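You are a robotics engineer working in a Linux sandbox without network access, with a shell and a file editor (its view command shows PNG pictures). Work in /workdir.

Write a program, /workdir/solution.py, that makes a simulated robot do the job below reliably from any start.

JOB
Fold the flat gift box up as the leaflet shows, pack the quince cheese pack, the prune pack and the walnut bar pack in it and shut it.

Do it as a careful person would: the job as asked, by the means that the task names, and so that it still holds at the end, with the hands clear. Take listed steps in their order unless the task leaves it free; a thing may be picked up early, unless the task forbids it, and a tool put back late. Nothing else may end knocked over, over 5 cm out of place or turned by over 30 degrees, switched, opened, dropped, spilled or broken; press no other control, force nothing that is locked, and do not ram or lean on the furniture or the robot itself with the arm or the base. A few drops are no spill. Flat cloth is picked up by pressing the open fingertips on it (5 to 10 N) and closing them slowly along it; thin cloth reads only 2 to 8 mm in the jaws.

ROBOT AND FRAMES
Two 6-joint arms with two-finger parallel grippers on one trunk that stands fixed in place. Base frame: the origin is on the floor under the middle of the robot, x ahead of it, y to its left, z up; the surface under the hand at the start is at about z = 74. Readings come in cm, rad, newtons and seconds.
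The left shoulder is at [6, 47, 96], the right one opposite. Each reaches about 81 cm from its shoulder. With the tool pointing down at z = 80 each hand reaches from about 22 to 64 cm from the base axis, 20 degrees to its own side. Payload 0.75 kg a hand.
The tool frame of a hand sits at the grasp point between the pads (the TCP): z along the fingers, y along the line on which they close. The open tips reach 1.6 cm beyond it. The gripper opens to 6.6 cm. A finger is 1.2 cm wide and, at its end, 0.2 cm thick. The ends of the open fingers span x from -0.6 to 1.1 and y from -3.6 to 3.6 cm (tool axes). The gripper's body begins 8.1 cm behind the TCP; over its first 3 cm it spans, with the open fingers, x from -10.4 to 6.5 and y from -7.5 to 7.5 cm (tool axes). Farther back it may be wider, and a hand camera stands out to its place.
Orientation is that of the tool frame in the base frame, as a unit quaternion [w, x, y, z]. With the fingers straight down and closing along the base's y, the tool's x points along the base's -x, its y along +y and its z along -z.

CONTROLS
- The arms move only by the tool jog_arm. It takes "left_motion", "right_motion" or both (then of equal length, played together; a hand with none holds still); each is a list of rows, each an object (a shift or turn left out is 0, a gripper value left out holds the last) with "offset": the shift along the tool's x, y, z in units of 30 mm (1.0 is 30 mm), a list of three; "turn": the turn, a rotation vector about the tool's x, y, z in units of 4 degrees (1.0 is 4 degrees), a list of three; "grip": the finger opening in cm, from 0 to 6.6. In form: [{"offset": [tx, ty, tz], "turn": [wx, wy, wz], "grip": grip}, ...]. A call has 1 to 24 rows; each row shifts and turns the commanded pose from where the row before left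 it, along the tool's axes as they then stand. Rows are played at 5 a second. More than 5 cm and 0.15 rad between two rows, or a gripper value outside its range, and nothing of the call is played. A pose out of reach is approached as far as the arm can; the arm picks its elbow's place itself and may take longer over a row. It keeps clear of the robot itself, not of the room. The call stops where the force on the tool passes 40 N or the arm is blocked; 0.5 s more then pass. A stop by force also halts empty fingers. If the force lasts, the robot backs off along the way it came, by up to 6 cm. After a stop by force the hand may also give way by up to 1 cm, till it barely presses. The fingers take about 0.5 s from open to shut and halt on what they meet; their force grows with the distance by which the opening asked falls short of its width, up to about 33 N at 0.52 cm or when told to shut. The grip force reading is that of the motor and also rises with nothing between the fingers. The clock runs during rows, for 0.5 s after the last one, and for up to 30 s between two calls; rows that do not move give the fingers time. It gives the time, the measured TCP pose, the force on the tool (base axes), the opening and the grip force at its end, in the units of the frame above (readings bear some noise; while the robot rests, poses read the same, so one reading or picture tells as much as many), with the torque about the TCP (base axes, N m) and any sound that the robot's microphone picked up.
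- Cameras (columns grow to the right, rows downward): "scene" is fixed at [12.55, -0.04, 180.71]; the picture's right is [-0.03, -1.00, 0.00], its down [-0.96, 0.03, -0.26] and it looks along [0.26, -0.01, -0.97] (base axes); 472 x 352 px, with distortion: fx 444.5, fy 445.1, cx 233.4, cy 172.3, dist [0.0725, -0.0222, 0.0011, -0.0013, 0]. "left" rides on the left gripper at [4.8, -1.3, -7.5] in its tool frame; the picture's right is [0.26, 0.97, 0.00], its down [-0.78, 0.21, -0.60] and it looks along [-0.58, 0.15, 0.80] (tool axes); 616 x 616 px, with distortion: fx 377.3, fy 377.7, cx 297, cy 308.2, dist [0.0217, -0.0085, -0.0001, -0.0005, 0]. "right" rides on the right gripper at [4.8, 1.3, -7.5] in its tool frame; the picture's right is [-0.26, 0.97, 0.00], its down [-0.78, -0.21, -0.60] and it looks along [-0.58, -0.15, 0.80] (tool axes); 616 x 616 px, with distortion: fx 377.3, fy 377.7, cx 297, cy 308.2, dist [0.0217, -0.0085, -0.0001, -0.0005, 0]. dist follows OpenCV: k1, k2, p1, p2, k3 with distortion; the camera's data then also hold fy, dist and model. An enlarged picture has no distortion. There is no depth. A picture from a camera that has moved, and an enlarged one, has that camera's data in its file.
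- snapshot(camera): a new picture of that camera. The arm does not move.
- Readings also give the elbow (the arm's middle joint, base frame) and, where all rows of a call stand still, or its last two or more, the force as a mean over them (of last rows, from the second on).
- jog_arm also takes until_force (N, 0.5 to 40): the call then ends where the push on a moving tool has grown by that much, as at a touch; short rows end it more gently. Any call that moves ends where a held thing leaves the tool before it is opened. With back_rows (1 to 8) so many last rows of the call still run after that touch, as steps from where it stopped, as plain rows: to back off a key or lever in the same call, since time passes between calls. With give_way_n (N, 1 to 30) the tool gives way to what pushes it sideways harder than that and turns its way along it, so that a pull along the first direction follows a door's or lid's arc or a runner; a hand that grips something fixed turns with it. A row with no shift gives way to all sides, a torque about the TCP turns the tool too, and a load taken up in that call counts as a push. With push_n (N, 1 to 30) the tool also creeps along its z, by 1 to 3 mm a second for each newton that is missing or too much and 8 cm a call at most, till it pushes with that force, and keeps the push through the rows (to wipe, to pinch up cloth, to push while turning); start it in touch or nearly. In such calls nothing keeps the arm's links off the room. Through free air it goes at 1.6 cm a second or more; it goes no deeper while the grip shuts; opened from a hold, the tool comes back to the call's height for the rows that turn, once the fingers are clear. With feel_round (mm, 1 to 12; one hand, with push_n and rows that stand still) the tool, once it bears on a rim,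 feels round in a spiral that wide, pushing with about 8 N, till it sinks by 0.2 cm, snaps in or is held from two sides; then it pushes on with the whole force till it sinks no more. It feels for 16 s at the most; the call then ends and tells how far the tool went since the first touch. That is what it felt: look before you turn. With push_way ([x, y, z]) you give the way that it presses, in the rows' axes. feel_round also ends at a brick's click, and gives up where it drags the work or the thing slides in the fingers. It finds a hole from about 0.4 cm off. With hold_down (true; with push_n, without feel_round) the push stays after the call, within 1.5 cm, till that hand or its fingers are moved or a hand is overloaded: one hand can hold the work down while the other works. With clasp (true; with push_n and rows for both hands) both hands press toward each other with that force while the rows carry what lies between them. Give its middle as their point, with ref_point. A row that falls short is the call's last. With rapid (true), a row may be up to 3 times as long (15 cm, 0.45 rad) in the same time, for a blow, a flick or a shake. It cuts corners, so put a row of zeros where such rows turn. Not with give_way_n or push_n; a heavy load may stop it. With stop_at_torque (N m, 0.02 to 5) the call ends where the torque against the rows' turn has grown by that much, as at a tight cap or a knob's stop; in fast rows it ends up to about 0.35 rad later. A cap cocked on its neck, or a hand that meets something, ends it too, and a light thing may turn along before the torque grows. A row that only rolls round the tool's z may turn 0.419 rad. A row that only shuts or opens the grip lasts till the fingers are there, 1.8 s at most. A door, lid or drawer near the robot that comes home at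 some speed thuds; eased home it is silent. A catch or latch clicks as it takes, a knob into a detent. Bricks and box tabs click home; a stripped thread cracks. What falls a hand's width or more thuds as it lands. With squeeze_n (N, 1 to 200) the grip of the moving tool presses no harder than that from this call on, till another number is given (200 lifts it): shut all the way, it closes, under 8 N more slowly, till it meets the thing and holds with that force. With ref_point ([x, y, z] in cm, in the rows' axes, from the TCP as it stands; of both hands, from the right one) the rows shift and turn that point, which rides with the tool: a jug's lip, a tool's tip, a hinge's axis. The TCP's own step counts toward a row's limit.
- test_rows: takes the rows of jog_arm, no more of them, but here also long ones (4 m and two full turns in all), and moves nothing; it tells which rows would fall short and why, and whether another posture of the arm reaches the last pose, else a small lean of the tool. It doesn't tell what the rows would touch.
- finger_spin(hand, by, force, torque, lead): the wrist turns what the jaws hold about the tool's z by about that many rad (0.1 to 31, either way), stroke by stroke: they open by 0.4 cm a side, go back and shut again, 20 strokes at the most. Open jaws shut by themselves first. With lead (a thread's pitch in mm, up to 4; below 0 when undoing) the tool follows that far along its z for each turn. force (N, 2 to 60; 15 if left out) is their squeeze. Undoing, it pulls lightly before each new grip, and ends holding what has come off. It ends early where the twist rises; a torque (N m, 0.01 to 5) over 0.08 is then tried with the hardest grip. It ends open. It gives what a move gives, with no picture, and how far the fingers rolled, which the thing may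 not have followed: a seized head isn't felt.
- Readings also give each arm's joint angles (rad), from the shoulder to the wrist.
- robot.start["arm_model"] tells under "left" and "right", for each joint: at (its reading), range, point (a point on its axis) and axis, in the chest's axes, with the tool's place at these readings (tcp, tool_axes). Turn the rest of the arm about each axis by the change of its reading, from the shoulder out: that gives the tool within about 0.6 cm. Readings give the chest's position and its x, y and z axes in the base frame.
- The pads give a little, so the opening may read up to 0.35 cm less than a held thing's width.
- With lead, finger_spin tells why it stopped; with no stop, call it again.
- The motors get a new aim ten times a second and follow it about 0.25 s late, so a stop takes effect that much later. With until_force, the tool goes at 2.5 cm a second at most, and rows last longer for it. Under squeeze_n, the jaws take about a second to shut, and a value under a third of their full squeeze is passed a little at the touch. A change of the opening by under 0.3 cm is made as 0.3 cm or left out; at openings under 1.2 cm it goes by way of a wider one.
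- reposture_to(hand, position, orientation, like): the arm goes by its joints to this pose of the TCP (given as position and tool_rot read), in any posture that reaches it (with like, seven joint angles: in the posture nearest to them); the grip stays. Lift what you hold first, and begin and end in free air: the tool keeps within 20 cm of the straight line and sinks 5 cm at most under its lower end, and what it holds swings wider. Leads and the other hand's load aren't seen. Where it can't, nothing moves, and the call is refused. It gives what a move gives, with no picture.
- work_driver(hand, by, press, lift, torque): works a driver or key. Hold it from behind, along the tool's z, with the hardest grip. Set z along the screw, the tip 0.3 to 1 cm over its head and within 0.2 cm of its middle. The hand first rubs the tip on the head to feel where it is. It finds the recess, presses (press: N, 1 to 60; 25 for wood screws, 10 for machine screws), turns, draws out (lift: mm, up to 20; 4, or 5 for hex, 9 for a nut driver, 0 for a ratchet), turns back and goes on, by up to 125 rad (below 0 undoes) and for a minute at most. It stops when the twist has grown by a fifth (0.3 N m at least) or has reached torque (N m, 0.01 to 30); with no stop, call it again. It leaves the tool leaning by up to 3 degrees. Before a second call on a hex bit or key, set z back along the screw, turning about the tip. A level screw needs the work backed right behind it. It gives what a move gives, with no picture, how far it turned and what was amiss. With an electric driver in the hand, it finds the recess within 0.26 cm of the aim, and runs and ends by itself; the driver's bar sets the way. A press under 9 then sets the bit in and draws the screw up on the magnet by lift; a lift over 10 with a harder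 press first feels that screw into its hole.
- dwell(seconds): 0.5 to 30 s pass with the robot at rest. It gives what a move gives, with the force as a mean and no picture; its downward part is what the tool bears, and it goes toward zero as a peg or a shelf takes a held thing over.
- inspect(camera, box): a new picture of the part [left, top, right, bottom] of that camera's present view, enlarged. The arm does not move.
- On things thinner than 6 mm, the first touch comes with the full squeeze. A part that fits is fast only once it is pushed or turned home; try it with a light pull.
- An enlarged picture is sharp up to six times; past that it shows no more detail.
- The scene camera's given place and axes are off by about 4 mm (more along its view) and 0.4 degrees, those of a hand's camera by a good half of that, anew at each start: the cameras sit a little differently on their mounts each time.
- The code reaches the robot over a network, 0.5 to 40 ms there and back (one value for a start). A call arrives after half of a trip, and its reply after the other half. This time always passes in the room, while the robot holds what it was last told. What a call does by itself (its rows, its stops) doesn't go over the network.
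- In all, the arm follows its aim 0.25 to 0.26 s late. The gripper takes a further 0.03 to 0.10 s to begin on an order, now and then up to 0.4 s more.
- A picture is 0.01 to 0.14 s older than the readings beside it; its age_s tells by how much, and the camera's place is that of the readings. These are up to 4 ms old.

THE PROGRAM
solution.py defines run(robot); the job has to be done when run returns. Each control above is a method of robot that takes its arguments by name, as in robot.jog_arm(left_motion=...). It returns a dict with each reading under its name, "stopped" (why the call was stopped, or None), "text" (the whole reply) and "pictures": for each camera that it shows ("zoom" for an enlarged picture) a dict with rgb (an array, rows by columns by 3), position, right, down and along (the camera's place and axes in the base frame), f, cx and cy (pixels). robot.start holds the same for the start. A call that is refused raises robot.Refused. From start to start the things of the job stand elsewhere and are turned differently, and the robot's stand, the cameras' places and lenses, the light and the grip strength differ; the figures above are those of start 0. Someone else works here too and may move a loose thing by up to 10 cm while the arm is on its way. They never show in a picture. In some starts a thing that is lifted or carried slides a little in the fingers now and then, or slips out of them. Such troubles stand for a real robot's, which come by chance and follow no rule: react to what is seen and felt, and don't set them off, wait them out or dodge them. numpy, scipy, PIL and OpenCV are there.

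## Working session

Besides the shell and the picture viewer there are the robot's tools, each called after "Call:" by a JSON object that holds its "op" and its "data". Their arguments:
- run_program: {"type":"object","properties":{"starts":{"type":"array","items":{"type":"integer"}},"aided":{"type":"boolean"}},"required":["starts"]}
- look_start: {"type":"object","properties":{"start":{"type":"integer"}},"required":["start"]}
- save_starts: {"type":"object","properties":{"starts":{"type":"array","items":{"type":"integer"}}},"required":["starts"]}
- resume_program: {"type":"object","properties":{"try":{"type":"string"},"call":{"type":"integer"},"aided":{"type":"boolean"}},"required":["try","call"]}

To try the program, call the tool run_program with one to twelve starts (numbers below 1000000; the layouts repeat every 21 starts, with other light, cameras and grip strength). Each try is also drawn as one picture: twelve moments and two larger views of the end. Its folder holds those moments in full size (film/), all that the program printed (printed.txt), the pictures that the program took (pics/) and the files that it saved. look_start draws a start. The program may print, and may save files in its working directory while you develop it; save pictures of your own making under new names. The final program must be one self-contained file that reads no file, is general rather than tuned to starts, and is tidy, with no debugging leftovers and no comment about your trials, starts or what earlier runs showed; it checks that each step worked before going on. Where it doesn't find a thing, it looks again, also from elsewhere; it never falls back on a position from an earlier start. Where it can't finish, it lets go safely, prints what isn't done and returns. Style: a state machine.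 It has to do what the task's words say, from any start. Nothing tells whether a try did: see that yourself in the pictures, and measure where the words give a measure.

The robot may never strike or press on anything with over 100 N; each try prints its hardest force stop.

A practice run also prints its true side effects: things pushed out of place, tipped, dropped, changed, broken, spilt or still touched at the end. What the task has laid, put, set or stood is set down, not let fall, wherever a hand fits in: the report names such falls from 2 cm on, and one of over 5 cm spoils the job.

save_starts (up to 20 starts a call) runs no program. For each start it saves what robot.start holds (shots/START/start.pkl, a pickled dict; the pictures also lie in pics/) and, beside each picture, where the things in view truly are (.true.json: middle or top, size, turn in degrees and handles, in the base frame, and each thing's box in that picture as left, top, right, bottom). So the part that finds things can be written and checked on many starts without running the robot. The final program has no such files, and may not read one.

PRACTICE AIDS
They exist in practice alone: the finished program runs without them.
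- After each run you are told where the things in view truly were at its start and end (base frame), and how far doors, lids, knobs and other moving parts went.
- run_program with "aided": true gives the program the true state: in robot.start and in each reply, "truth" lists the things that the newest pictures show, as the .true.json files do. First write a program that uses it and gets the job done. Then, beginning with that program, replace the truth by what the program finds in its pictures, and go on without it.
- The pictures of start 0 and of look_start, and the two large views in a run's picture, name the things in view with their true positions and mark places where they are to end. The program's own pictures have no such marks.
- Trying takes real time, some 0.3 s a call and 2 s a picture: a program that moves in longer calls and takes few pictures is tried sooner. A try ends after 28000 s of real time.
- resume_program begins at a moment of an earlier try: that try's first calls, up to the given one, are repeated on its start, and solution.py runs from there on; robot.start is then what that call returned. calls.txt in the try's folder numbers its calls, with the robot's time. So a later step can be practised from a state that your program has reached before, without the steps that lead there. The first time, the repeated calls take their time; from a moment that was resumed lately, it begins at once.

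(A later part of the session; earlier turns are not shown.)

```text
truly, at the start (base frame, cm): flat gift box middle [39.6, 4.9, 74.1], turned -27.0 degrees; quince cheese pack middle [40.3, -20.4, 75.1], turned -167.0 degrees; flat gift box inside top [39.7, 5.1, 74.3], turned -27.0 degrees; prune pack middle [28.4, -23.5, 75.1], turned -88.0 degrees; walnut bar pack middle [48.8, -29.6, 75.0], turned -5.0 degrees; flat gift box left side middle [29.6, 10.0, 74.1], turned to 0.0 degrees (shut 90.0, open 0.0); flat gift box front wall middle [34.3, -5.5, 74.1], turned to -0.0 degrees (shut 90.0, open 0.0); flat gift box left front ear middle [24.3, -0.5, 74.1], turned to -0.0 degrees (shut 90.0, open 0.0); flat gift box wall top middle [33.0, -8.1, 74.1], turned to -0.0 degrees (shut 90.0, open 0.0); flat gift box back wall middle [44.9, 15.4, 74.1], turned to -0.0 degrees (shut 90.0, open 0.0); flat gift box right side middle [49.6, -0.1, 74.1], turned to 0.0 degrees (shut 90.0, open 0.0); flat gift box inner wall middle [31.7, -10.7, 74.1], turned to 0.0 degrees (shut 90.0, open 0.0); flat gift box left back ear middle [34.9, 20.4, 74.1], turned to 0.0 degrees (shut 90.0, open 0.0); flat gift box right front ear middle [44.3, -10.6, 74.1], turned to -0.0 degrees (shut 90.0, open 0.0); flat gift box right back ear middle [54.8, 10.3, 74.1], turned to 0.0 degrees (shut 90.0, open 0.0); flat gift box lid middle [49.9, 25.4, 74.1], turned to 0.0 degrees (shut 90.0, open 0.0)
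truly, at the end (base frame, cm): flat gift box middle [37.4, -6.4, 74.1], turned 0.0 degrees; flat gift box wall top middle [37.5, -15.3, 79.3], turned to 89.6 degrees (shut 90.0, open 0.0); flat gift box left front ear middle [31.7, -15.3, 76.7], turned to 89.6 degrees (shut 90.0, open 0.0); flat gift box front wall middle [37.5, -15.6, 76.7], turned to 89.4 degrees (shut 90.0, open 0.0); flat gift box inner wall middle [37.5, -14.9, 76.7], turned to 89.6 degrees (shut 90.0, open 0.0); flat gift box lid flap middle [37.5, -14.5, 76.8], turned to 86.3 degrees (shut 90.0, open 0.0); flat gift box lid middle [37.4, -5.7, 79.1], turned to 93.5 degrees (shut 90.0, open 0.0); flat gift box left side middle [28.8, -6.5, 76.7], turned to 89.7 degrees (shut 90.0, open 0.0); flat gift box left lid wing middle [29.2, -6.1, 77.1], turned to 90.3 degrees (shut 90.0, open 0.0); flat gift box right lid wing middle [45.5, -6.0, 77.1], turned to 93.7 degrees (shut 90.0, open 0.0)
truly, parts that move: flat gift box left side turns from 90 (shut) to 0 (open) degrees: 0 at the start, 0 to 151.5 on the way, 89.7 at the end; flat gift box front wall turns from 90 (shut) to 0 (open) degrees: -0 at the start, -1.3 to 90.5 on the way, 89.4 at the end; flat gift box left front ear turns from 90 (shut) to 0 (open) degrees: -0 at the start, -47.3 to 150.3 on the way, 89.6 at the end; flat gift box wall top turns from 90 (shut) to 0 (open) degrees: -0 at the start, -0.3 to 98 on the way, 89.6 at the end; flat gift box back wall turns from 90 (shut) to 0 (open) degrees: -0 at the start, -2.1 to 90.6 on the way, 87.7 at the end; flat gift box right side turns from 90 (shut) to 0 (open) degrees: 0 at the start, 0 to 144.4 on the way, 89.4 at the end; flat gift box inner wall turns from 90 (shut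) to 0 (open) degrees: 0 at the start, -10.4 to 109.5 on the way, 89.6 at the end; flat gift box left back ear turns from 90 (shut) to 0 (open) degrees: 0 at the start, -47.2 to 157.9 on the way, 89.5 at the end
The box is folded, packed and shut.

start 67: the program ran to its end; ended at 1138 s after 556 calls; force stops 0; side effects: none; picture: runs/061_start67/film.png
truly, at the start (base frame, cm): flat gift box middle [33.0, 15.4, 74.1], turned -26.0 degrees; quince cheese pack middle [25.8, -31.3, 75.1], turned 14.0 degrees; flat gift box inside top [33.1, 15.6, 74.3], turned -26.0 degrees; prune pack middle [28.7, -18.6, 75.1], turned -90.0 degrees; walnut bar pack middle [42.6, -15.8, 75.0], turned -29.0 degrees; flat gift box right front ear middle [37.9, -0.1, 74.1], turned to -0.0 degrees (shut 90.0, open 0.0); flat gift box front wall middle [27.8, 4.9, 74.1], turned to -0.0 degrees (shut 90.0, open 0.0); flat gift box right side middle [43.1, 10.5, 74.1], turned to 0.0 degrees (shut 90.0, open 0.0); flat gift box wall top middle [26.5, 2.3, 74.1], turned to -0.0 degrees (shut 90.0, open 0.0); flat gift box left side middle [22.9, 20.4, 74.1], turned to 0.0 degrees (shut 90.0, open 0.0); flat gift box inner wall middle [25.3, -0.2, 74.1], turned to 0.0 degrees (shut 90.0, open 0.0); flat gift box back wall middle [38.2, 25.9, 74.1], turned to -0.0 degrees (shut 90.0, open 0.0); flat gift box left front ear middle [17.8, 9.8, 74.1], turned to -0.0 degrees (shut 90.0, open 0.0); flat gift box right back ear middle [48.2, 20.9, 74.1], turned to 0.0 degrees (shut 90.0, open 0.0); flat gift box left back ear middle [28.1, 30.8, 74.1], turned to 0.0 degrees (shut 90.0, open 0.0); flat gift box lid middle [43.1, 36.0, 74.1], turned to 0.0 degrees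 (shut 90.0, open 0.0)
truly, at the end (base frame, cm): flat gift box wall top middle [37.0, -15.1, 79.3], turned to 87.7 degrees (shut 90.0, open 0.0); flat gift box front wall middle [37.0, -15.4, 76.7], turned to 89.4 degrees (shut 90.0, open 0.0); flat gift box inner wall middle [37.0, -14.7, 76.8], turned to 91.5 degrees (shut 90.0, open 0.0); flat gift box lid flap middle [37.0, -14.3, 77.0], turned to 88.2 degrees (shut 90.0, open 0.0); flat gift box lid middle [37.2, -5.7, 79.2], turned to 91.8 degrees (shut 90.0, open 0.0); flat gift box left lid wing middle [29.1, -5.8, 77.2], turned to 91.5 degrees (shut 90.0, open 0.0); flat gift box left side middle [28.5, -6.1, 76.7], turned to 89.3 degrees (shut 90.0, open 0.0)
truly, parts that move: flat gift box right front ear turns from 90 (shut) to 0 (open) degrees: -0 at the start, -27.9 to 149.5 on the way, 89.6 at the end; flat gift box front wall turns from 90 (shut) to 0 (open) degrees: -0 at the start, -1.6 to 90.4 on the way, 89.4 at the end; flat gift box right side turns from 90 (shut) to 0 (open) degrees: 0 at the start, 0 to 146.7 on the way, 89.3 at the end; flat gift box wall top turns from 90 (shut) to 0 (open) degrees: -0 at the start, -2.5 to 93.4 on the way, 87.7 at the end; flat gift box left side turns from 90 (shut) to 0 (open) degrees: 0 at the start, 0 to 147.7 on the way, 89.3 at the end; flat gift box inner wall turns from 90 (shut) to 0 (open) degrees: 0 at the start, -7.6 to 109 on the way, 91.5 at the end; flat gift box back wall turns from 90 (shut) to 0 (open) degrees: -0 at the start, -2.1 to 90.5 on the way, 88.8 at the end; flat gift box left front ear turns from 90 (shut) to 0 (open) degrees: -0 at the start, -31.7 to 151.1 on the way, 89.6 at the end
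The box is folded, packed and shut.

start 68: the program ran to its end; ended at 1081 s after 514 calls; force stops 0; side effects: none; picture: runs/061_start68/film.png
truly, at the start (base frame, cm): flat gift box middle [33.8, 5.1, 74.1], turned -8.0 degrees; quince cheese pack middle [29.9, -26.1, 75.1], turned -164.0 degrees; flat gift box inside top [33.8, 5.3, 74.3], turned -8.0 degrees; prune pack middle [32.3, -41.4, 75.1], turned -73.0 degrees; walnut bar pack middle [42.2, -21.0, 75.0], turned 80.0 degrees; flat gift box front wall middle [32.1, -6.5, 74.1], turned to -0.0 degrees (shut 90.0, open 0.0); flat gift box left front ear middle [21.0, -4.9, 74.1], turned to -0.0 degrees (shut 90.0, open 0.0); flat gift box wall top middle [31.7, -9.3, 74.1], turned to -0.0 degrees (shut 90.0, open 0.0); flat gift box left side middle [22.6, 6.7, 74.1], turned to 0.0 degrees (shut 90.0, open 0.0); flat gift box inner wall middle [31.3, -12.1, 74.1], turned to 0.0 degrees (shut 90.0, open 0.0); flat gift box right front ear middle [43.2, -8.1, 74.1], turned to -0.0 degrees (shut 90.0, open 0.0); flat gift box right side middle [44.9, 3.6, 74.1], turned to 0.0 degrees (shut 90.0, open 0.0); flat gift box back wall middle [35.4, 16.8, 74.1], turned to -0.0 degrees (shut 90.0, open 0.0); flat gift box left back ear middle [24.3, 18.3, 74.1], turned to 0.0 degrees (shut 90.0, open 0.0); flat gift box right back ear middle [46.5, 15.1, 74.1], turned to 0.0 degrees (shut 90.0, open 0.0); flat gift box lid middle [37.0, 27.9, 74.1], turned to 0.0 degrees (shut 90.0, open 0.0)
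truly, at the end (base frame, cm): flat gift box wall top middle [37.7, -15.4, 79.3], turned to 87.4 degrees (shut 90.0, open 0.0); flat gift box front wall middle [37.7, -15.7, 76.7], turned to 89.4 degrees (shut 90.0, open 0.0); flat gift box inner wall middle [37.6, -15.0, 76.8], turned to 91.8 degrees (shut 90.0, open 0.0); flat gift box lid flap middle [37.6, -14.5, 76.6], turned to 85.6 degrees (shut 90.0, open 0.0); flat gift box left side middle [28.1, -7.5, 76.7], turned to 89.7 degrees (shut 90.0, open 0.0); flat gift box left lid wing middle [28.6, -7.0, 77.0], turned to 92.0 degrees (shut 90.0, open 0.0); flat gift box lid middle [36.7, -5.8, 79.0], turned to 94.2 degrees (shut 90.0, open 0.0); flat gift box right lid wing middle [44.8, -5.3, 77.0], turned to 92.2 degrees (shut 90.0, open 0.0)
truly, parts that move: flat gift box front wall turns from 90 (shut) to 0 (open) degrees: -0 at the start, -1.3 to 90.5 on the way, 89.4 at the end; flat gift box left front ear turns from 90 (shut) to 0 (open) degrees: -0 at the start, -68.1 to 150.5 on the way, 89.6 at the end; flat gift box wall top turns from 90 (shut) to 0 (open) degrees: -0 at the start, -0 to 96.5 on the way, 87.4 at the end; flat gift box left side turns from 90 (shut) to 0 (open) degrees: 0 at the start, 0 to 157.7 on the way, 89.7 at the end; flat gift box inner wall turns from 90 (shut) to 0 (open) degrees: 0 at the start, -7.8 to 110.5 on the way, 91.8 at the end; flat gift box right front ear turns from 90 (shut) to 0 (open) degrees: -0 at the start, -27.9 to 150.6 on the way, 89.6 at the end; flat gift box right side turns from 90 (shut) to 0 (open) degrees: 0 at the start, 0 to 146.8 on the way, 89.6 at the end; flat gift box back wall turns from 90 (shut) to 0 (open) degrees: -0 at the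 start, -2 to 90.6 on the way, 87.7 at the end
The box is folded, packed and shut.

start 69: the program ran to its end; ended at 1146 s after 573 calls; force stops 1, the hardest at 40 N; side effects: none; picture: runs/061_start69/film.png
truly, at the start (base frame, cm): flat gift box middle [40.5, 8.1, 74.1], turned -19.0 degrees; quince cheese pack middle [38.3, -21.9, 75.1], turned 1.0 degrees; flat gift box inside top [40.5, 8.2, 74.3], turned -19.0 degrees; prune pack middle [40.8, -35.4, 75.1], turned 69.0 degrees; walnut bar pack middle [52.0, -18.3, 75.0], turned -28.0 degrees; flat gift box left side middle [29.9, 11.8, 74.1], turned to 0.0 degrees (shut 90.0, open 0.0); flat gift box front wall middle [36.6, -3.0, 74.1], turned to -0.0 degrees (shut 90.0, open 0.0); flat gift box left front ear middle [26.1, 0.6, 74.1], turned to -0.0 degrees (shut 90.0, open 0.0); flat gift box wall top middle [35.7, -5.7, 74.1], turned to -0.0 degrees (shut 90.0, open 0.0); flat gift box back wall middle [44.3, 19.2, 74.1], turned to -0.0 degrees (shut 90.0, open 0.0); flat gift box left back ear middle [33.7, 22.8, 74.1], turned to 0.0 degrees (shut 90.0, open 0.0); flat gift box inner wall middle [34.8, -8.4, 74.1], turned to 0.0 degrees (shut 90.0, open 0.0); flat gift box right side middle [51.1, 4.4, 74.1], turned to 0.0 degrees (shut 90.0, open 0.0); flat gift box right front ear middle [47.2, -6.7, 74.1], turned to -0.0 degrees (shut 90.0, open 0.0); flat gift box right back ear middle [54.9, 15.4, 74.1], turned to 0.0 degrees (shut 90.0, open 0.0); flat gift box lid middle [48.0, 29.7, 74.1], turned to 0.0 degrees (shut 90.0, open 0.0)
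truly, at the end (base frame, cm): flat gift box middle [35.7, -6.6, 74.1], turned 3.0 degrees; flat gift box wall top middle [36.3, -15.4, 79.3], turned to 86.4 degrees (shut 90.0, open 0.0); flat gift box front wall middle [36.3, -15.8, 76.7], turned to 89.4 degrees (shut 90.0, open 0.0); flat gift box inner wall middle [36.2, -15.1, 76.8], turned to 92.8 degrees (shut 90.0, open 0.0); flat gift box lid flap middle [36.2, -14.7, 77.0], turned to 87.9 degrees (shut 90.0, open 0.0); flat gift box lid middle [35.7, -6.0, 79.2], turned to 92.0 degrees (shut 90.0, open 0.0); flat gift box left lid wing middle [27.5, -6.8, 77.2], turned to 89.8 degrees (shut 90.0, open 0.0); flat gift box left side middle [27.1, -7.1, 76.7], turned to 89.3 degrees (shut 90.0, open 0.0)
truly, parts that move: flat gift box left side turns from 90 (shut) to 0 (open) degrees: 0 at the start, 0 to 148.1 on the way, 89.3 at the end; flat gift box front wall turns from 90 (shut) to 0 (open) degrees: -0 at the start, -0.9 to 90.5 on the way, 89.4 at the end; flat gift box left front ear turns from 90 (shut) to 0 (open) degrees: -0 at the start, -33.8 to 151.6 on the way, 89.6 at the end; flat gift box wall top turns from 90 (shut) to 0 (open) degrees: -0 at the start, -0.3 to 96 on the way, 86.4 at the end; flat gift box back wall turns from 90 (shut) to 0 (open) degrees: -0 at the start, -2.2 to 90.5 on the way, 88.5 at the end; flat gift box left back ear turns from 90 (shut) to 0 (open) degrees: 0 at the start, -33.7 to 157.3 on the way, 92.9 at the end; flat gift box inner wall turns from 90 (shut) to 0 (open) degrees: 0 at the start, -6 to 110.2 on the way, 92.8 at the end; flat gift box right side turns from 90 (shut) to 0 (open) degrees: 0 at the start, 0 to 145.8 on the way, 89.3 at the end
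The box is folded, packed and shut.

start 70: the program ran to its end; ended at 1157 s after 568 calls; force stops 0; side effects: none; picture: runs/061_start70/film.png
truly, at the start (base frame, cm): flat gift box middle [26.2, 8.6, 74.1], turned -11.0 degrees; quince cheese pack middle [26.8, -17.3, 75.1], turned 14.0 degrees; flat gift box inside top [26.3, 8.8, 74.3], turned -11.0 degrees; prune pack middle [30.2, -28.1, 75.1], turned -146.0 degrees; walnut bar pack middle [44.7, -28.8, 75.0], turned -144.0 degrees; flat gift box right side middle [37.3, 6.5, 74.1], turned to 0.0 degrees (shut 90.0, open 0.0); flat gift box right front ear middle [35.0, -5.0, 74.1], turned to -0.0 degrees (shut 90.0, open 0.0); flat gift box right back ear middle [39.4, 18.0, 74.1], turned to 0.0 degrees (shut 90.0, open 0.0); flat gift box front wall middle [24.0, -2.9, 74.1], turned to -0.0 degrees (shut 90.0, open 0.0); flat gift box back wall middle [28.4, 20.1, 74.1], turned to -0.0 degrees (shut 90.0, open 0.0); flat gift box wall top middle [23.5, -5.7, 74.1], turned to -0.0 degrees (shut 90.0, open 0.0); flat gift box inner wall middle [23.0, -8.5, 74.1], turned to 0.0 degrees (shut 90.0, open 0.0); flat gift box left side middle [15.2, 10.7, 74.1], turned to 0.0 degrees (shut 90.0, open 0.0); box leaflet middle [62.3, 19.7, 87.3], turned -73.0 degrees; flat gift box left back ear middle [17.4, 22.2, 74.1], turned to 0.0 degrees (shut 90.0, open 0.0); flat gift box right lid wing middle [40.6, 29.6, 74.1], turned to 0.0 degrees (shut 90.0, open 0.0)
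truly, at the end (base frame, cm): flat gift box wall top middle [37.2, -15.0, 79.3], turned to 85.8 degrees (shut 90.0, open 0.0); flat gift box front wall middle [37.2, -15.4, 76.7], turned to 89.4 degrees (shut 90.0, open 0.0); flat gift box inner wall middle [37.2, -14.7, 76.8], turned to 93.3 degrees (shut 90.0, open 0.0); flat gift box lid flap middle [37.1, -14.3, 77.0], turned to 87.9 degrees (shut 90.0, open 0.0); flat gift box left lid wing middle [28.3, -6.6, 77.2], turned to 90.5 degrees (shut 90.0, open 0.0); flat gift box lid middle [36.4, -5.6, 79.2], turned to 92.0 degrees (shut 90.0, open 0.0); flat gift box left side middle [27.8, -7.0, 76.7], turned to 89.3 degrees (shut 90.0, open 0.0); box leaflet middle [62.3, 19.7, 87.3], turned -73.0 degrees
truly, parts that move: flat gift box right side turns from 90 (shut) to 0 (open) degrees: 0 at the start, 0 to 146.3 on the way, 89.3 at the end; flat gift box right front ear turns from 90 (shut) to 0 (open) degrees: -0 at the start, -27.9 to 148.9 on the way, 89.6 at the end; flat gift box right back ear turns from 90 (shut) to 0 (open) degrees: 0 at the start, -27.9 to 157.7 on the way, 93.4 at the end; flat gift box front wall turns from 90 (shut) to 0 (open) degrees: -0 at the start, -0.8 to 90.5 on the way, 89.4 at the end; flat gift box back wall turns from 90 (shut) to 0 (open) degrees: -0 at the start, -2.1 to 90.6 on the way, 88.5 at the end; flat gift box wall top turns from 90 (shut) to 0 (open) degrees: -0 at the start, -0.1 to 91.7 on the way, 85.8 at the end; flat gift box inner wall turns from 90 (shut) to 0 (open) degrees: 0 at the start, -7.6 to 104.9 on the way, 93.3 at the end; flat gift box left side turns from 90 (shut) to 0 (open) degrees: 0 at the start, 0 to 147.2 on the way, 89.3 at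 the end
The box is folded, packed and shut.

start 71: the program ran to its end; ended at 369 s after 187 calls; force stops 0; side effects: none; picture: runs/061_start71/film.png
truly, at the start (base frame, cm): flat gift box middle [41.7, 14.9, 74.1], turned 19.0 degrees; quince cheese pack middle [51.5, -31.0, 75.1], turned -104.0 degrees; flat gift box inside top [41.7, 15.0, 74.3], turned 19.0 degrees; prune pack middle [39.8, -31.9, 75.1], turned -149.0 degrees; walnut bar pack middle [44.9, -17.0, 75.0], turned 144.0 degrees; flat gift box left front ear middle [34.9, 0.2, 74.1], turned to -0.0 degrees (shut 90.0, open 0.0); flat gift box left side middle [31.1, 11.3, 74.1], turned to 0.0 degrees (shut 90.0, open 0.0); flat gift box front wall middle [45.5, 3.8, 74.1], turned to -0.0 degrees (shut 90.0, open 0.0); flat gift box wall top middle [46.4, 1.0, 74.1], turned to -0.0 degrees (shut 90.0, open 0.0); flat gift box left back ear middle [27.4, 22.3, 74.1], turned to 0.0 degrees (shut 90.0, open 0.0); flat gift box inner wall middle [47.3, -1.7, 74.1], turned to 0.0 degrees (shut 90.0, open 0.0); flat gift box back wall middle [38.0, 26.0, 74.1], turned to -0.0 degrees (shut 90.0, open 0.0); flat gift box right front ear middle [56.1, 7.3, 74.1], turned to -0.0 degrees (shut 90.0, open 0.0); flat gift box right side middle [52.4, 18.5, 74.1], turned to 0.0 degrees (shut 90.0, open 0.0); flat gift box left lid wing middle [24.6, 33.6, 74.1], turned to 0.0 degrees (shut 90.0, open 0.0)
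truly, at the end (base frame, cm): flat gift box middle [37.1, 4.7, 74.2], turned 4.0 degrees; quince cheese pack middle [51.5, -31.0, 75.1], turned -104.0 degrees; flat gift box inside top [37.1, 4.9, 74.3], turned 4.0 degrees; prune pack middle [39.8, -31.9, 75.1], turned -149.0 degrees; walnut bar pack middle [30.2, -26.9, 75.0], turned -179.0 degrees; flat gift box left back ear middle [25.8, 15.0, 76.7], turned to -40.6 degrees (shut 90.0, open 0.0); flat gift box left lid wing middle [25.4, 27.3, 74.2], turned to 0.5 degrees (shut 90.0, open 0.0); flat gift box left side middle [28.4, 4.2, 76.7], turned to 88.5 degrees (shut 90.0, open 0.0); flat gift box back wall middle [36.3, 16.4, 74.2], turned to -0.0 degrees (shut 90.0, open 0.0); flat gift box lid middle [35.6, 27.6, 74.1], turned to 0.0 degrees (shut 90.0, open 0.0); flat gift box inner wall middle [38.3, -12.7, 74.2], turned to -0.0 degrees (shut 90.0, open 0.0); flat gift box right back ear middle [47.5, 17.1, 74.2], turned to 0.4 degrees (shut 90.0, open 0.0); flat gift box right lid wing middle [45.8, 28.6, 74.2], turned to 0.2 degrees (shut 90.0, open 0.0); flat gift box lid flap middle [34.9, 38.3, 74.2], turned to 0.1 degrees (shut 90.0, open 0.0); flat gift box left front ear middle [27.2, -7.0, 76.7], turned to -40.5 degrees (shut 90.0, open 0.0); flat gift box wall top middle [38.1, -9.9, 74.2], turned to 0.6 degrees (shut 90.0, open 0.0)
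truly, parts that move: flat gift box left front ear turns from 90 (shut) to 0 (open) degrees: -0 at the start, -72.8 to 0.1 on the way, -40.5 at the end; flat gift box left side turns from 90 (shut) to 0 (open) degrees: 0 at the start, 0 to 159.1 on the way, 88.5 at the end; flat gift box front wall turns from 90 (shut) to 0 (open) degrees: -0 at the start, -0.1 to 0.5 on the way, 0.3 at the end; flat gift box wall top turns from 90 (shut) to 0 (open) degrees: -0 at the start, -0 to 0.9 on the way, 0.6 at the end; flat gift box left back ear turns from 90 (shut) to 0 (open) degrees: 0 at the start, -72.8 to 0 on the way, -40.6 at the end; flat gift box inner wall turns from 90 (shut) to 0 (open) degrees: 0 at the start, 0 to 0 on the way, -0 at the end; flat gift box back wall turns from 90 (shut) to 0 (open) degrees: -0 at the start, -0.1 to 0.1 on the way, -0 at the end; flat gift box right front ear turns from 90 (shut) to 0 (open) degrees: -0 at the start, -0 to 0.4 on the way, 0.4 at the end
Not done: the step "sides" and all after it, since the pressing fingers did not get down.

start 72: the program ran to its end; ended at 1235 s after 601 calls; force stops 1, the hardest at 40 N; side effects: none; picture: runs/061_start72/film.png
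truly, at the start (base frame, cm): flat gift box middle [46.2, 8.3, 74.1], turned -14.0 degrees; quince cheese pack middle [35.4, -18.5, 75.1], turned -65.0 degrees; flat gift box inside top [46.2, 8.5, 74.3], turned -14.0 degrees; prune pack middle [41.1, -34.3, 75.1], turned -165.0 degrees; walnut bar pack middle [49.0, -23.1, 75.0], turned 125.0 degrees; flat gift box inner wall middle [41.9, -8.6, 74.1], turned to 0.0 degrees (shut 90.0, open 0.0); flat gift box wall top middle [42.6, -5.9, 74.1], turned to -0.0 degrees (shut 90.0, open 0.0); flat gift box left front ear middle [32.4, -0.3, 74.1], turned to -0.0 degrees (shut 90.0, open 0.0); flat gift box left side middle [35.3, 11.1, 74.1], turned to 0.0 degrees (shut 90.0, open 0.0); flat gift box front wall middle [43.3, -3.1, 74.1], turned to -0.0 degrees (shut 90.0, open 0.0); flat gift box right front ear middle [54.1, -5.9, 74.1], turned to -0.0 degrees (shut 90.0, open 0.0); flat gift box left back ear middle [38.2, 22.4, 74.1], turned to 0.0 degrees (shut 90.0, open 0.0); flat gift box back wall middle [49.1, 19.7, 74.1], turned to -0.0 degrees (shut 90.0, open 0.0); flat gift box right side middle [57.1, 5.5, 74.1], turned to 0.0 degrees (shut 90.0, open 0.0); flat gift box right back ear middle [59.9, 16.8, 74.1], turned to 0.0 degrees (shut 90.0, open 0.0); flat gift box left lid wing middle [42.1, 33.4, 74.1], turned to 0.0 degrees (shut 90.0, open 0.0)
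truly, at the end (base frame, cm): flat gift box middle [37.5, -6.2, 74.1], turned 1.0 degrees; flat gift box wall top middle [37.7, -15.1, 79.3], turned to 87.4 degrees (shut 90.0, open 0.0); flat gift box front wall middle [37.7, -15.4, 76.7], turned to 89.4 degrees (shut 90.0, open 0.0); flat gift box inner wall middle [37.7, -14.7, 76.8], turned to 91.7 degrees (shut 90.0, open 0.0); flat gift box lid flap middle [37.6, -14.3, 76.9], turned to 86.8 degrees (shut 90.0, open 0.0)
truly, parts that move: flat gift box inner wall turns from 90 (shut) to 0 (open) degrees: 0 at the start, -10.8 to 110.3 on the way, 91.7 at the end; flat gift box wall top turns from 90 (shut) to 0 (open) degrees: -0 at the start, -0.4 to 96.7 on the way, 87.4 at the end; flat gift box left front ear turns from 90 (shut) to 0 (open) degrees: -0 at the start, -52.7 to 150.5 on the way, 89.6 at the end; flat gift box left side turns from 90 (shut) to 0 (open) degrees: 0 at the start, 0 to 153 on the way, 89.4 at the end; flat gift box front wall turns from 90 (shut) to 0 (open) degrees: -0 at the start, -0.9 to 90.4 on the way, 89.4 at the end; flat gift box right front ear turns from 90 (shut) to 0 (open) degrees: -0 at the start, -27 to 149.8 on the way, 89.6 at the end; flat gift box left back ear turns from 90 (shut) to 0 (open) degrees: 0 at the start, -52.6 to 157.3 on the way, 89.7 at the end; flat gift box back wall turns from 90 (shut) to 0 (open) degrees: -0 at the start, -2.1 to 90.6 on the way, 87.7 at the end
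The box is folded, packed and shut.

start 73: the program ran to its end; ended at 1234 s after 573 calls; force stops 0; side effects: none; picture: runs/061_start73/film.png
truly, at the start (base frame, cm): flat gift box middle [43.8, -0.8, 74.1], turned 18.0 degrees; quince cheese pack middle [26.1, -21.6, 75.1], turned 92.0 degrees; flat gift box inside top [43.7, -0.6, 74.3], turned 18.0 degrees; prune pack middle [38.3, -33.3, 75.1], turned 83.0 degrees; walnut bar pack middle [52.8, -30.9, 75.0], turned -129.0 degrees; flat gift box left back ear middle [29.5, 6.9, 74.1], turned to 0.0 degrees (shut 90.0, open 0.0); flat gift box left side middle [33.1, -4.2, 74.1], turned to 0.0 degrees (shut 90.0, open 0.0); flat gift box back wall middle [40.2, 10.4, 74.1], turned to -0.0 degrees (shut 90.0, open 0.0); flat gift box left lid wing middle [26.9, 18.2, 74.1], turned to 0.0 degrees (shut 90.0, open 0.0); flat gift box left front ear middle [36.7, -15.4, 74.1], turned to -0.0 degrees (shut 90.0, open 0.0); flat gift box lid middle [36.7, 21.0, 74.1], turned to 0.0 degrees (shut 90.0, open 0.0); flat gift box front wall middle [47.4, -12.0, 74.1], turned to -0.0 degrees (shut 90.0, open 0.0); flat gift box inner wall middle [49.1, -17.4, 74.1], turned to 0.0 degrees (shut 90.0, open 0.0); flat gift box wall top middle [48.2, -14.7, 74.1], turned to -0.0 degrees (shut 90.0, open 0.0); flat gift box right back ear middle [50.8, 13.8, 74.1], turned to 0.0 degrees (shut 90.0, open 0.0); flat gift box right side middle [54.4, 2.6, 74.1], turned to 0.0 degrees (shut 90.0, open 0.0)
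truly, at the end (base frame, cm): flat gift box middle [36.9, -6.1, 74.1], turned 0.0 degrees
truly, parts that move: flat gift box left back ear turns from 90 (shut) to 0 (open) degrees: 0 at the start, -67.3 to 157.7 on the way, 89.5 at the end; flat gift box left side turns from 90 (shut) to 0 (open) degrees: 0 at the start, 0 to 157.5 on the way, 89.8 at the end; flat gift box back wall turns from 90 (shut) to 0 (open) degrees: -0 at the start, -2.6 to 90.6 on the way, 87.8 at the end; flat gift box left lid wing turns from 90 (shut) to 0 (open) degrees: 0 at the start, 0 to 153.7 on the way, 91.1 at the end; flat gift box left front ear turns from 90 (shut) to 0 (open) degrees: -0 at the start, -67.3 to 150.7 on the way, 89.6 at the end; flat gift box lid turns from 90 (shut) to 0 (open) degrees: 0 at the start, -6.4 to 92.7 on the way, 92.7 at the end; flat gift box front wall turns from 90 (shut) to 0 (open) degrees: -0 at the start, -3.5 to 90.5 on the way, 89.4 at the end; flat gift box inner wall turns from 90 (shut) to 0 (open) degrees: 0 at the start, -4.5 to 109.9 on the way, 89.9 at the end
The box is folded, packed and shut.

start 74: the program ran to its end; ended at 1119 s after 548 calls; force stops 1, the hardest at 40 N; side effects: none; picture: runs/061_start74/film.png
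truly, at the start (base frame, cm): flat gift box middle [35.4, 10.3, 74.1], turned -28.0 degrees; quince cheese pack middle [26.6, -18.5, 75.1], turned -26.0 degrees; flat gift box inside top [35.5, 10.4, 74.3], turned -28.0 degrees; prune pack middle [56.6, -30.6, 75.1], turned 46.0 degrees; walnut bar pack middle [43.4, -16.1, 75.0], turned 82.0 degrees; flat gift box front wall middle [29.9, -0.1, 74.1], turned to -0.0 degrees (shut 90.0, open 0.0); flat gift box wall top middle [28.6, -2.6, 74.1], turned to -0.0 degrees (shut 90.0, open 0.0); flat gift box inner wall middle [27.2, -5.1, 74.1], turned to 0.0 degrees (shut 90.0, open 0.0); flat gift box left front ear middle [20.0, 5.2, 74.1], turned to -0.0 degrees (shut 90.0, open 0.0); flat gift box left side middle [25.5, 15.6, 74.1], turned to -0.0 degrees (shut 90.0, open 0.0); flat gift box right front ear middle [39.8, -5.3, 74.1], turned to -0.0 degrees (shut 90.0, open 0.0); flat gift box right side middle [45.3, 5.0, 74.1], turned to 0.0 degrees (shut 90.0, open 0.0); flat gift box back wall middle [40.9, 20.6, 74.1], turned to -0.0 degrees (shut 90.0, open 0.0); flat gift box left back ear middle [31.0, 25.9, 74.1], turned to 0.0 degrees (shut 90.0, open 0.0); flat gift box right back ear middle [50.8, 15.3, 74.1], turned to 0.0 degrees (shut 90.0, open 0.0)
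truly, at the end (base frame, cm): flat gift box wall top middle [36.8, -13.3, 79.3], turned to 90.0 degrees (shut 90.0, open 0.0); flat gift box front wall middle [36.8, -13.6, 76.7], turned to 89.4 degrees (shut 90.0, open 0.0); flat gift box inner wall middle [36.8, -12.9, 76.7], turned to 89.2 degrees (shut 90.0, open 0.0); flat gift box lid flap middle [36.8, -12.5, 76.6], turned to 85.9 degrees (shut 90.0, open 0.0); flat gift box lid middle [36.9, -3.7, 79.0], turned to 93.9 degrees (shut 90.0, open 0.0); flat gift box left side middle [28.2, -4.4, 76.7], turned to 89.9 degrees (shut 90.0, open 0.0); flat gift box left lid wing middle [28.7, -4.0, 77.0], turned to 92.0 degrees (shut 90.0, open 0.0); flat gift box back wall middle [36.9, 4.8, 76.7], turned to 87.8 degrees (shut 90.0, open 0.0)
truly, parts that move: flat gift box front wall turns from 90 (shut) to 0 (open) degrees: -0 at the start, -1 to 90.5 on the way, 89.4 at the end; flat gift box wall top turns from 90 (shut) to 0 (open) degrees: -0 at the start, -0.6 to 97.4 on the way, 90 at the end; flat gift box inner wall turns from 90 (shut) to 0 (open) degrees: 0 at the start, -8.6 to 100.2 on the way, 89.2 at the end; flat gift box left front ear turns from 90 (shut) to 0 (open) degrees: -0 at the start, -52.4 to 150.8 on the way, 89.6 at the end; flat gift box left side turns from 90 (shut) to 0 (open) degrees: -0 at the start, -0 to 153 on the way, 89.9 at the end; flat gift box right front ear turns from 90 (shut) to 0 (open) degrees: -0 at the start, -29.7 to 149.2 on the way, 89.6 at the end; flat gift box right side turns from 90 (shut) to 0 (open) degrees: 0 at the start, 0 to 147.3 on the way, 89.5 at the end; flat gift box back wall turns from 90 (shut) to 0 (open) degrees: -0 at the start,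 -2.1 to 90.5 on the way, 87.8 at the end
The box is folded, packed and shut.
```

```bash
cd /workdir/dev && grep -H SETBACK ../runs/061_*/log.txt | sed -E 's/.*start([0-9]+).log.txt:SETBACK/\1/' | cut -c1-110; ./prs 061 | cut -d' ' -f1,2 | sort | uniq -c; sed -n '/== sides/,$p' ../runs/061_start71/log.txt | cut -c1-190 | head -75
```

```text
45 sides 71 the fingertip has slipped off the edge
45 sides 165 the fingertip has slipped off the edge
64 sides 125 the fingertip has slipped off the edge
65 sides 89 left hand out of reach, approached as far as the arm can: row 1 (row 1: the arm would meet the rob
65 sides 108 left hand out of reach, approached as far as the arm can: row 1 (row 1: the arm would meet the ro
65 ears 180 a pose is out of reach
65 front_up 306 the card is not between the fingers
65 front_up 331 the card is not between the fingers
66 sides 87 the fingertip has slipped off the edge
66 sides 149 the fingertip has slipped off the edge
69 sides 93 stopped in row 1 (right hand): the force on the tool passed its limit at 40 N (the readings are fr
71 sides 87 the fold "near" has sprung back
71 sides 108 the fold "near" has sprung back
71 sides 129 the fold "near" has sprung back
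71 sides 150 the fold "near" has sprung back
71 sides 166 left hand out of reach, approached as far as the arm can: row 1 (row 1: the arm would meet the ro
71 sides 171 left hand out of reach, approached as far as the arm can: row 1 (row 1: the arm would meet the ro
71 sides 184 the pressing fingers did not get down
72 sides 82 stopped in row 6 (right hand): the force on the tool passed its limit at 40 N (the readings are fr
74 sides 82 stopped in row 2 (right hand): the force on the tool passed its limit at 40 N (the readings are fr
      2 far SLIP
      1 far STOP
     10 far ok
      3 near SLIP
      1 near STOP
     12 near ok
== sides n=44 t=79 real=117
   choose left -2.0 (-6, 0, 1)
   place [40.0, 4.0, 0.0] 1.3
[46] look r 0.82 48 d=[41.4,14.7,18.4]  {} 
[48] bear 7 sent 1 idle 4 r:[-0.1,-13.7,0.5] e=[-0.1,0.3,0.1] F=[1,0,4] g=5.0  
[49] bear 7 sent 6 idle 4 r:[-0.1,-13.7,0.5] e=[-0.1,0.3,0.0] F=[2,4,9] g=5.0  
[50] bear 7 sent 8 idle 4 r:[-0.1,-13.8,0.5] e=[-0.1,0.2,-0.0] F=[7,8,13] g=5.0  
[52] look l 0.80 34 d=[41.4,14.7,18.5]  {} 
[54] bear 7 sent 1 idle 5 l:[-0.1,22.1,0.5] e=[-0.1,-0.0,0.1] F=[-4,0,16] g=4.91  
[55] wiped l:[2.2,9.8,0.9] e=[-0.1,-1.4,0.4] F=[-6,6,2] g=5.0 r:[-9.6,-23.8,0.5] e=[-0.5,-0.7,0.0] F=[7,9,10] g=5.04  
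[56] dragged l:[2.5,11.0,1.0] e=[0.2,-0.2,0.5] F=[6,-6,-6] g=5.0 r:[-9.6,-23.7,0.5] e=[-0.5,-0.7,-0.0] F=[-8,-12,26] g=4.93  
[61] look s 0.98 253 d=[39.5,4.0,4.1]  {} 
   choose left 0.7 (-3, 10, -1)
[63] look r 0.89 110 d=[39.6,4.0,4.2]  {} 
[65] bear 22 sent 8 idle 5 r:[3.7,-4.9,0.9] e=[-0.3,0.1,0.1] F=[-12,-10,23] g=5.11  
[66] bear 22 sent 12 idle 5 r:[3.7,-4.9,0.9] e=[-0.3,0.1,0.1] F=[-6,-6,25] g=5.12  
[68] look l 0.91 83 d=[39.4,4.0,4.3]  {} 
[70] look l 0.95 80 d=[39.3,4.1,4.2]  {} 
[71] down l:[-14.7,-2.8,0.2] e=[-0.3,0.2,0.1] F=[2,-4,14] g=6.58  
[73] in l:[-13.6,-2.7,0.2] e=[0.1,0.3,0.0] F=[-15,0,12] g=6.61 r:[3.7,-4.9,0.8] e=[-0.5,0.1,0.1] F=[0,0,23] g=4.9  
[74] up l:[-12.0,-2.6,3.7] e=[-0.8,0.4,-0.9] F=[-10,1,-3] g=6.59  
[75] more l:[-9.3,-2.6,5.3] e=[1.8,0.4,0.7] F=[-6,0,3] g=6.59  
[77] look l* 0.90 81 d=[39.8,3.9,3.2]  {'near': 38} 
[79] beside l:[-14.4,-3.2,0.3] e=[-0.0,0.0,-0.1] F=[-4,10,4] g=6.59  
[81] over l:[-5.7,-3.5,2.5] e=[-0.9,-0.1,0.1] F=[-15,12,18] g=3.74  
[82] held l:[-5.4,-3.5,2.1] e=[-0.6,-0.1,-0.3] F=[-7,3,12] g=3.7  
[87] look s 0.86 267 d=[39.9,4.0,3.2]  {'near': 57, 'near_fe': -13, 'near_be': -12} 
SETBACK sides 87 the fold "near" has sprung back
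[91] look s 0.89 264 d=[39.9,4.0,3.1]  {'near': 85, 'near_fe': -13, 'near_be': -12} 
== sides n=91 t=173 real=287
   choose left 1.2 (-3, 10, -1)
[93] look r 0.81 93 d=[39.9,4.0,3.1]  {'near': 85, 'near_fe': -13, 'near_be': -12} 
[95] bear 13 sent 4 idle 5 r:[3.8,-4.9,0.9] e=[-0.2,0.1,0.2] F=[-11,-9,14] g=5.08  
[96] bear 13 sent 7 idle 5 r:[3.8,-4.9,0.9] e=[-0.2,0.1,0.2] F=[-6,-7,17] g=5.07  
[98] look l 0.61 73 d=[39.9,4.0,3.2]  {'near': 86, 'near_fe': -13, 'near_be': -12} 
[100] beside l:[-14.3,-3.3,0.3] e=[0.1,-0.1,-0.0] F=[1,-1,3] g=6.59  
[102] over l:[-5.4,-3.0,2.3] e=[-0.6,0.4,-0.1] F=[-12,10,16] g=3.63  
[103] held l:[-5.1,-3.0,1.8] e=[-0.3,0.4,-0.5] F=[-7,3,9] g=3.61  
[108] look s 0.86 262 d=[40.0,4.2,3.2]  {'near': 60, 'near_fe': -17, 'near_be': -12} 
SETBACK sides 108 the fold "near" has sprung back
[112] look s 0.86 260 d=[40.0,4.2,3.2]  {'near': 63, 'near_fe': -18, 'near_be': -12} 
== sides n=112 t=223 real=363
   choose left 1.3 (-6, 10, -1)
[114] look r 0.79 103 d=[40.1,4.2,3.2]  {'near': 63, 'near_fe': -18, 'near_be': -12} 
[116] bear 13 sent 4 idle 5 r:[3.8,-8.1,0.9] e=[-0.2,-0.1,0.2] F=[-11,-8,15] g=5.07  
[117] bear 13 sent 6 idle 5 r:[3.8,-8.1,0.9] e=[-0.2,-0.1,0.1] F=[-11,-9,19] g=5.07  
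[119] look l* 0.29 31 d=[40.1,4.2,3.2]  {'near': 63, 'near_fe': -18, 'near_be': -12} 
[120] look s 0.89 223 d=[40.1,4.2,3.2]  {'near': 63, 'near_fe': -18, 'near_be': -12} 
[121] beside l:[-14.4,-6.1,0.3] e=[-0.1,0.1,-0.0] F=[-2,4,4] g=6.59  
[123] over l:[-5.2,-6.1,2.2] e=[-0.4,0.3,-0.2] F=[-14,14,16] g=3.6  
[124] held l:[-5.0,-6.0,1.8] e=[-0.2,0.3,-0.6] F=[-7,4,10] g=3.58  
[129] look s 0.85 262 d=[40.1,4.3,3.3]  {'near': 58, 'near_fe': -18, 'near_be': -11} 
SETBACK sides 129 the fold "near" has sprung back
[133] look s 0.85 263 d=[40.1,4.3,3.3]  {'near': 57, 'near_fe': -19, 'near_be': -11} 
== sides n=133 t=270 real=441
   choose left 1.3 (-6, 10, -1)
[135] look r 0.81 99 d=[40.2,4.3,3.4]  {'near': 57, 'near_fe': -19, 'near_be': -11} 
[137] bear 13 sent 4 idle 4 r:[3.7,-7.9,0.8] e=[-0.3,0.1,0.1] F=[-9,-9,17] g=5.07  
[139] look l* 0.27 29 d=[40.1,4.3,3.3]  {'near': 57, 'near_fe': -19, 'near_be': -11} 
[140] look s 0.90 226 d=[40.2,4.3,3.3]  {'near': 58, 'near_fe': -19, 'near_be': -11} 
[142] beside l:[-14.2,-6.3,0.3] e=[0.2,-0.1,-0.1] F=[-2,7,4] g=6.59  
[144] over l:[-5.1,-6.1,2.0] e=[-0.3,0.3,-0.4] F=[-10,9,11] g=3.57  
[145] held l:[-5.0,-6.0,1.8] e=[-0.2,0.3,-0.6] F=[-9,7,10] g=3.6  
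[150] look s 0.84 257 d=[40.3,4.4,3.5]  {'near': 57, 'near_fe': -17, 'near_be': -12} 
SETBACK sides 150 the fold "near" has sprung back
[154] look s 0.86 256 d=[40.3,4.4,3.4]  {'near': 66, 'near_fe': -17, 'near_be': -12} 
== sides n=154 t=318 real=523
   choose left 1.3 (-6, 10, -1)
[156] look r 0.82 104 d=[40.3,4.5,3.4]  {'near': 66, 'near_fe': -17, 'near_be': -12} 
[158] bear 13 sent 4 idle 4 r:[4.0,-7.9,0.8] e=[-0.0,0.1,0.1] F=[-10,-9,14] g=4.96  
[159] bear 13 sent 6 idle 4 r:[4.0,-7.9,0.8] e=[0.0,0.1,0.1] F=[6,2,12] g=5.03  
[160] bear 13 sent 10 idle 4 r:[4.0,-7.9,0.8] e=[-0.0,0.1,0.1] F=[-2,-1,21] g=5.01  
[162] look l* 0.29 30 d=[40.4,4.5,3.5]  {'near': 66, 'near_fe': -17, 'near_be': -12} 
[163] look s 0.89 214 d=[40.4,4.6,3.4]  {'near': 66, 'near_fe': -17, 'near_be': -12} 
SETBACK sides 166 left hand out of reach, approached as far as the arm can: row 1 (row 1: the arm would meet the robot's body; short by 1.6 cm and 0.017 rad)
```

```bash
cd /workdir/dev && for d in ../runs/061_*; do echo -n "${d: -2}: "; grep -E "(over|held) l:\[-[3-7]\.[0-9],-?[0-9]\." $d/log.txt | head -5 | sed -E 's/.*\] (over|held) l:\[([^]]*)\] e=\[[^,]*,[^,]*,([^]]*)\].*/\1 \3/' | tr '\n' ' '; echo; done; sed -n '/== sides/,/== ears/p' ../runs/061_start65/log.txt | cut -c1-170 | sed -n '14,50p'; grep -B8 -A1 "SETBACK ears" ../runs/061_start65/log.txt | cut -c1-200;  grep -B12 "SETBACK front_up" ../runs/061_start65/log.txt | cut -c1-140 | sed 's/{.*//'
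```

```text
45: over 0.1 held -0.2 
64: over 0.1 held -0.2 
65: over -0.0 held -0.6 
66: over 0.1 held -0.3 
67: over 0.1 held -0.2 
68: over 0.1 held -0.7 
69: over 0.1 held -0.2 
70: over 0.0 held -0.2 
71: over 0.1 held -0.3 over -0.1 held -0.5 over -0.2 
72: over -0.1 held -0.6 
73: over 0.2 held -0.5 
74: over 0.1 held -0.4 
[49] look s 0.81 291 d=[32.5,4.4,12.6]  {'far': 86, 'far_fe': -10, 'far_be': -9} 
== sides n=49 t=100 real=167
   choose left -2.6 (0, 4, -1)
   place [40.0, 4.0, 0.0] 0.1
[51] look r 0.63 47 d=[32.6,4.5,12.6]  {'far': 87, 'far_fe': -10, 'far_be': -10} 
[53] bear 7 sent 1 idle 4 r:[0.1,-13.9,0.6] e=[0.1,0.1,0.1] F=[1,0,10] g=5.01  
[55] look l* 1.00 35 d=[32.2,5.3,13.2]  {'far': 87, 'far_fe': -10, 'far_be': -10} 
[57] bear 7 sent 1 idle 4 l:[0.2,22.0,0.5] e=[0.0,0.1,0.0] F=[-3,-1,14] g=4.93  
[58] wiped l:[13.3,18.0,0.8] e=[0.8,-0.3,0.3] F=[-7,4,2] g=4.98 r:[4.7,-18.4,0.6] e=[0.9,-0.9,0.2] F=[-9,-7,6] g=5.04  
[59] dragged l:[12.4,17.9,0.8] e=[-0.0,-0.3,0.4] F=[8,-6,-6] g=4.98 r:[4.5,-17.8,0.6] e=[0.6,-0.4,0.2] F=[5,4,0] g=5.01  
[64] look s* 0.91 367 d=[36.6,3.5,14.1]  {'far': 86, 'far_fe': -10, 'far_be': -9} 
   choose left -0.7 (-3, 10, -1)
[66] look r* 0.47 34 d=[36.6,3.4,14.1]  {'far': 86, 'far_fe': -10, 'far_be': -9} 
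[68] bear 7 sent 1 idle 4 r:[-0.0,-13.6,0.6] e=[-0.0,0.4,0.1] F=[0,1,8] g=5.01  
[69] bear 7 sent 3 idle 4 r:[0.0,-13.6,0.6] e=[0.0,0.4,0.1] F=[4,3,11] g=5.01  
[71] look l* 0.99 36 d=[36.2,4.1,14.7]  {'far': 86, 'far_fe': -10, 'far_be': -9} 
[73] bear 7 sent 1 idle 4 l:[0.1,22.0,0.5] e=[-0.1,-0.0,0.0] F=[-2,0,11] g=4.96  
[74] wiped l:[10.4,20.0,0.7] e=[0.9,-0.2,0.3] F=[-6,4,2] g=4.98 r:[-0.2,-15.3,0.6] e=[-0.2,-0.0,0.1] F=[-3,-2,6] g=5.01  
[75] dragged l:[9.5,20.0,0.8] e=[-0.0,-0.2,0.4] F=[7,-5,-6] g=4.98 r:[-0.2,-15.3,0.6] e=[-0.2,-0.0,0.1] F=[-9,-8,13] g=5.01  
[80] look s* 0.93 385 d=[37.5,3.2,11.0]  {'far': 86, 'far_fe': -10, 'far_be': -9} 
   choose left -0.1 (-3, 10, -1)
[82] look r 0.72 86 d=[37.5,3.2,11.0]  {'far': 86, 'far_fe': -10, 'far_be': -9} 
[84] bear 22 sent 8 idle 6 r:[1.8,-5.1,1.0] e=[-0.2,-0.1,0.3] F=[-12,-13,27] g=5.04  
[86] look l 0.92 83 d=[37.3,3.4,10.9]  {'far': 86, 'far_fe': -10, 'far_be': -9} 
[88] look l 0.80 65 d=[37.4,3.4,11.0]  {'far': 86, 'far_fe': -10, 'far_be': -9} 
SETBACK sides 89 left hand out of reach, approached as far as the arm can: row 1 (row 1: the arm would meet the robot's body; short by 1.2 cm and 0.017 rad)
[98] look s 0.92 387 d=[37.5,3.4,10.9]  {'far': 86, 'near': 3, 'far_fe': -10, 'far_be': -9} 
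== sides n=98 t=187 real=329
   choose left -0.1 (-3, 10, -1)
   place [40.0, 4.0, 0.0] 0.1
[100] look r 0.75 89 d=[37.6,3.4,10.9]  {'far': 86, 'far_fe': -10, 'far_be': -9} 
[102] bear 22 sent 8 idle 4 r:[1.7,-5.0,1.0] e=[-0.3,0.0,0.3] F=[-6,-5,21] g=5.04  
[103] bear 22 sent 12 idle 4 r:[1.7,-5.0,1.1] e=[-0.3,0.0,0.3] F=[-12,-11,30] g=5.07  
[105] look l 0.84 76 d=[37.5,3.5,10.9]  {'far': 86, 'far_fe': -10, 'far_be': -9} 
[107] look l 0.71 58 d=[37.6,3.6,11.0]  {'far': 86, 'far_fe': -10, 'far_be': -9} 
SETBACK sides 108 left hand out of reach, approached as far as the arm can: row 1 (row 1: the arm would meet the robot's body; short by 1.3 cm and 0.017 rad)
[116] look s 0.91 384 d=[37.7,3.6,11.0]  {'far': 86, 'near': 6, 'far_fe': -10, 'far_be': -9} 
[167] bear 7 sent 1 idle 4 l:[0.2,22.0,0.6] e=[-0.0,0.0,0.1] F=[-3,-1,12] g=4.98  
[168] wiped l:[4.6,21.0,0.8] e=[1.0,-0.3,0.4] F=[-4,2,4] g=5.01 r:[-3.6,-14.3,0.6] e=[-0.4,0.3,0.1] F=[8,7,2] g=5.01  
[169] dragged l:[3.5,21.2,1.0] e=[-0.1,-0.1,0.5] F=[7,-5,-6] g=5.01 r:[-3.6,-14.3,0.6] e=[-0.4,0.4,0.1] F=[2,5,6] g=4.98  
[174] look s 0.94 447 d=[36.5,3.4,3.3]  {'far': 86, 'near': 90, 'far_fe': -9, 'near_fe': 89, 'far_be': -10, 'near_be': -15} 
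   choose left 1.0 (-1,)
[176] look r 0.72 129 d=[36.5,3.4,3.2]  {'far': 86, 'near': 90, 'far_fe': -9, 'near_fe': 89, 'far_be': -10, 'near_be': -15} 
[178] bear 9 sent 2 idle 4 r:[-0.1,-13.9,0.8] e=[-0.1,0.1,0.2] F=[-6,-8,13] g=5.01  
[180] look l* 0.84 66 d=[36.3,3.6,4.0]  {'far': 86, 'near': 90, 'far_fe': -9, 'near_fe': 89, 'far_be': -10, 'near_be': -27} 
SETBACK ears 180 a pose is out of reach
[188] look s 0.97 466 d=[36.6,3.5,3.2]  {'far': 85, 'near': 90, 'far_fe': -7, 'near_fe': 89, 'far_be': -10, 'near_be': -27} 
[284] dragged l:[-4.9,19.0,0.6] e=[-0.3,-0.5,0.2] F=[2,-6,4] g=5.01 r:[-2.5,-16.9,0.5] e=[-0.6,-0.4,0.1] F=[-11,-10,24] g=4.93  
[289] look s 0.96 463 d=[35.4,4.0,-1.4]  
   choose right 0.4 (-1,)
[291] look l* 0.53 46 d=[35.4,4.1,-1.4]  
[293] bear 21 sent 8 idle 5 l:[-0.2,0.9,0.9] e=[-0.2,-0.1,0.2] F=[-11,11,26] g=2.52  
[295] look r 0.71 46 d=[35.4,4.1,-1.4]  
[297] look r 0.84 41 d=[35.5,3.9,-1.5]  
[298] down r:[-0.2,-20.5,0.2] e=[-0.2,-0.0,0.1] F=[-3,-5,20] g=6.58  
[300] in l:[-0.1,0.9,0.9] e=[-0.1,-0.3,0.2] F=[-5,5,16] g=2.52 r:[-0.0,-19.9,0.2] e=[-0.0,-0.1,-0.0] F=[-4,-13,4] g=6.61  
[301] up r:[-0.9,-16.2,4.5] e=[-0.9,0.9,0.1] F=[-3,-5,-2] g=6.58  
[303] look r* 0.55 38 d=[35.8,5.1,-2.5]  
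[304] under r:[-0.3,-15.7,3.4] e=[-0.3,-0.1,0.1] F=[-1,-2,-7] g=3.02  
SETBACK front_up 306 the card is not between the fingers
--
== front_up n=314 t=641 real=1180
   choose right 0.4 (-1,)
   place [35.0, 4.0, 0.0] 0.5
[316] look l* 0.46 45 d=[35.6,5.7,-2.1]  
[318] bear 21 sent 8 idle 5 l:[-0.2,1.2,1.0] e=[-0.2,0.2,0.2] F=[-8,11,26] g=2.58  
[320] look r 0.79 51 d=[35.6,5.6,-2.1]  
[322] look r 0.88 43 d=[35.6,5.6,-2.4]  
[323] down r:[-0.1,-20.7,0.2] e=[-0.1,-0.3,0.1] F=[-1,-6,22] g=6.61  
[325] in l:[-0.3,0.1,1.0] e=[-0.3,-1.0,0.3] F=[-4,3,17] g=2.55 r:[-0.5,-18.0,0.6] e=[-0.5,1.7,0.5] F=[-5,-11,3] g=6.61  
[326] up r:[-0.5,-16.9,4.1] e=[-0.5,0.1,-0.4] F=[-6,-11,0] g=6.61  
[328] look r* 0.50 31 d=[36.1,6.9,-3.8]  
[329] under r:[-0.2,-15.6,3.4] e=[-0.2,-0.1,0.0] F=[-2,-2,-7] g=2.94  
SETBACK front_up 331 the card is not between the fingers
```

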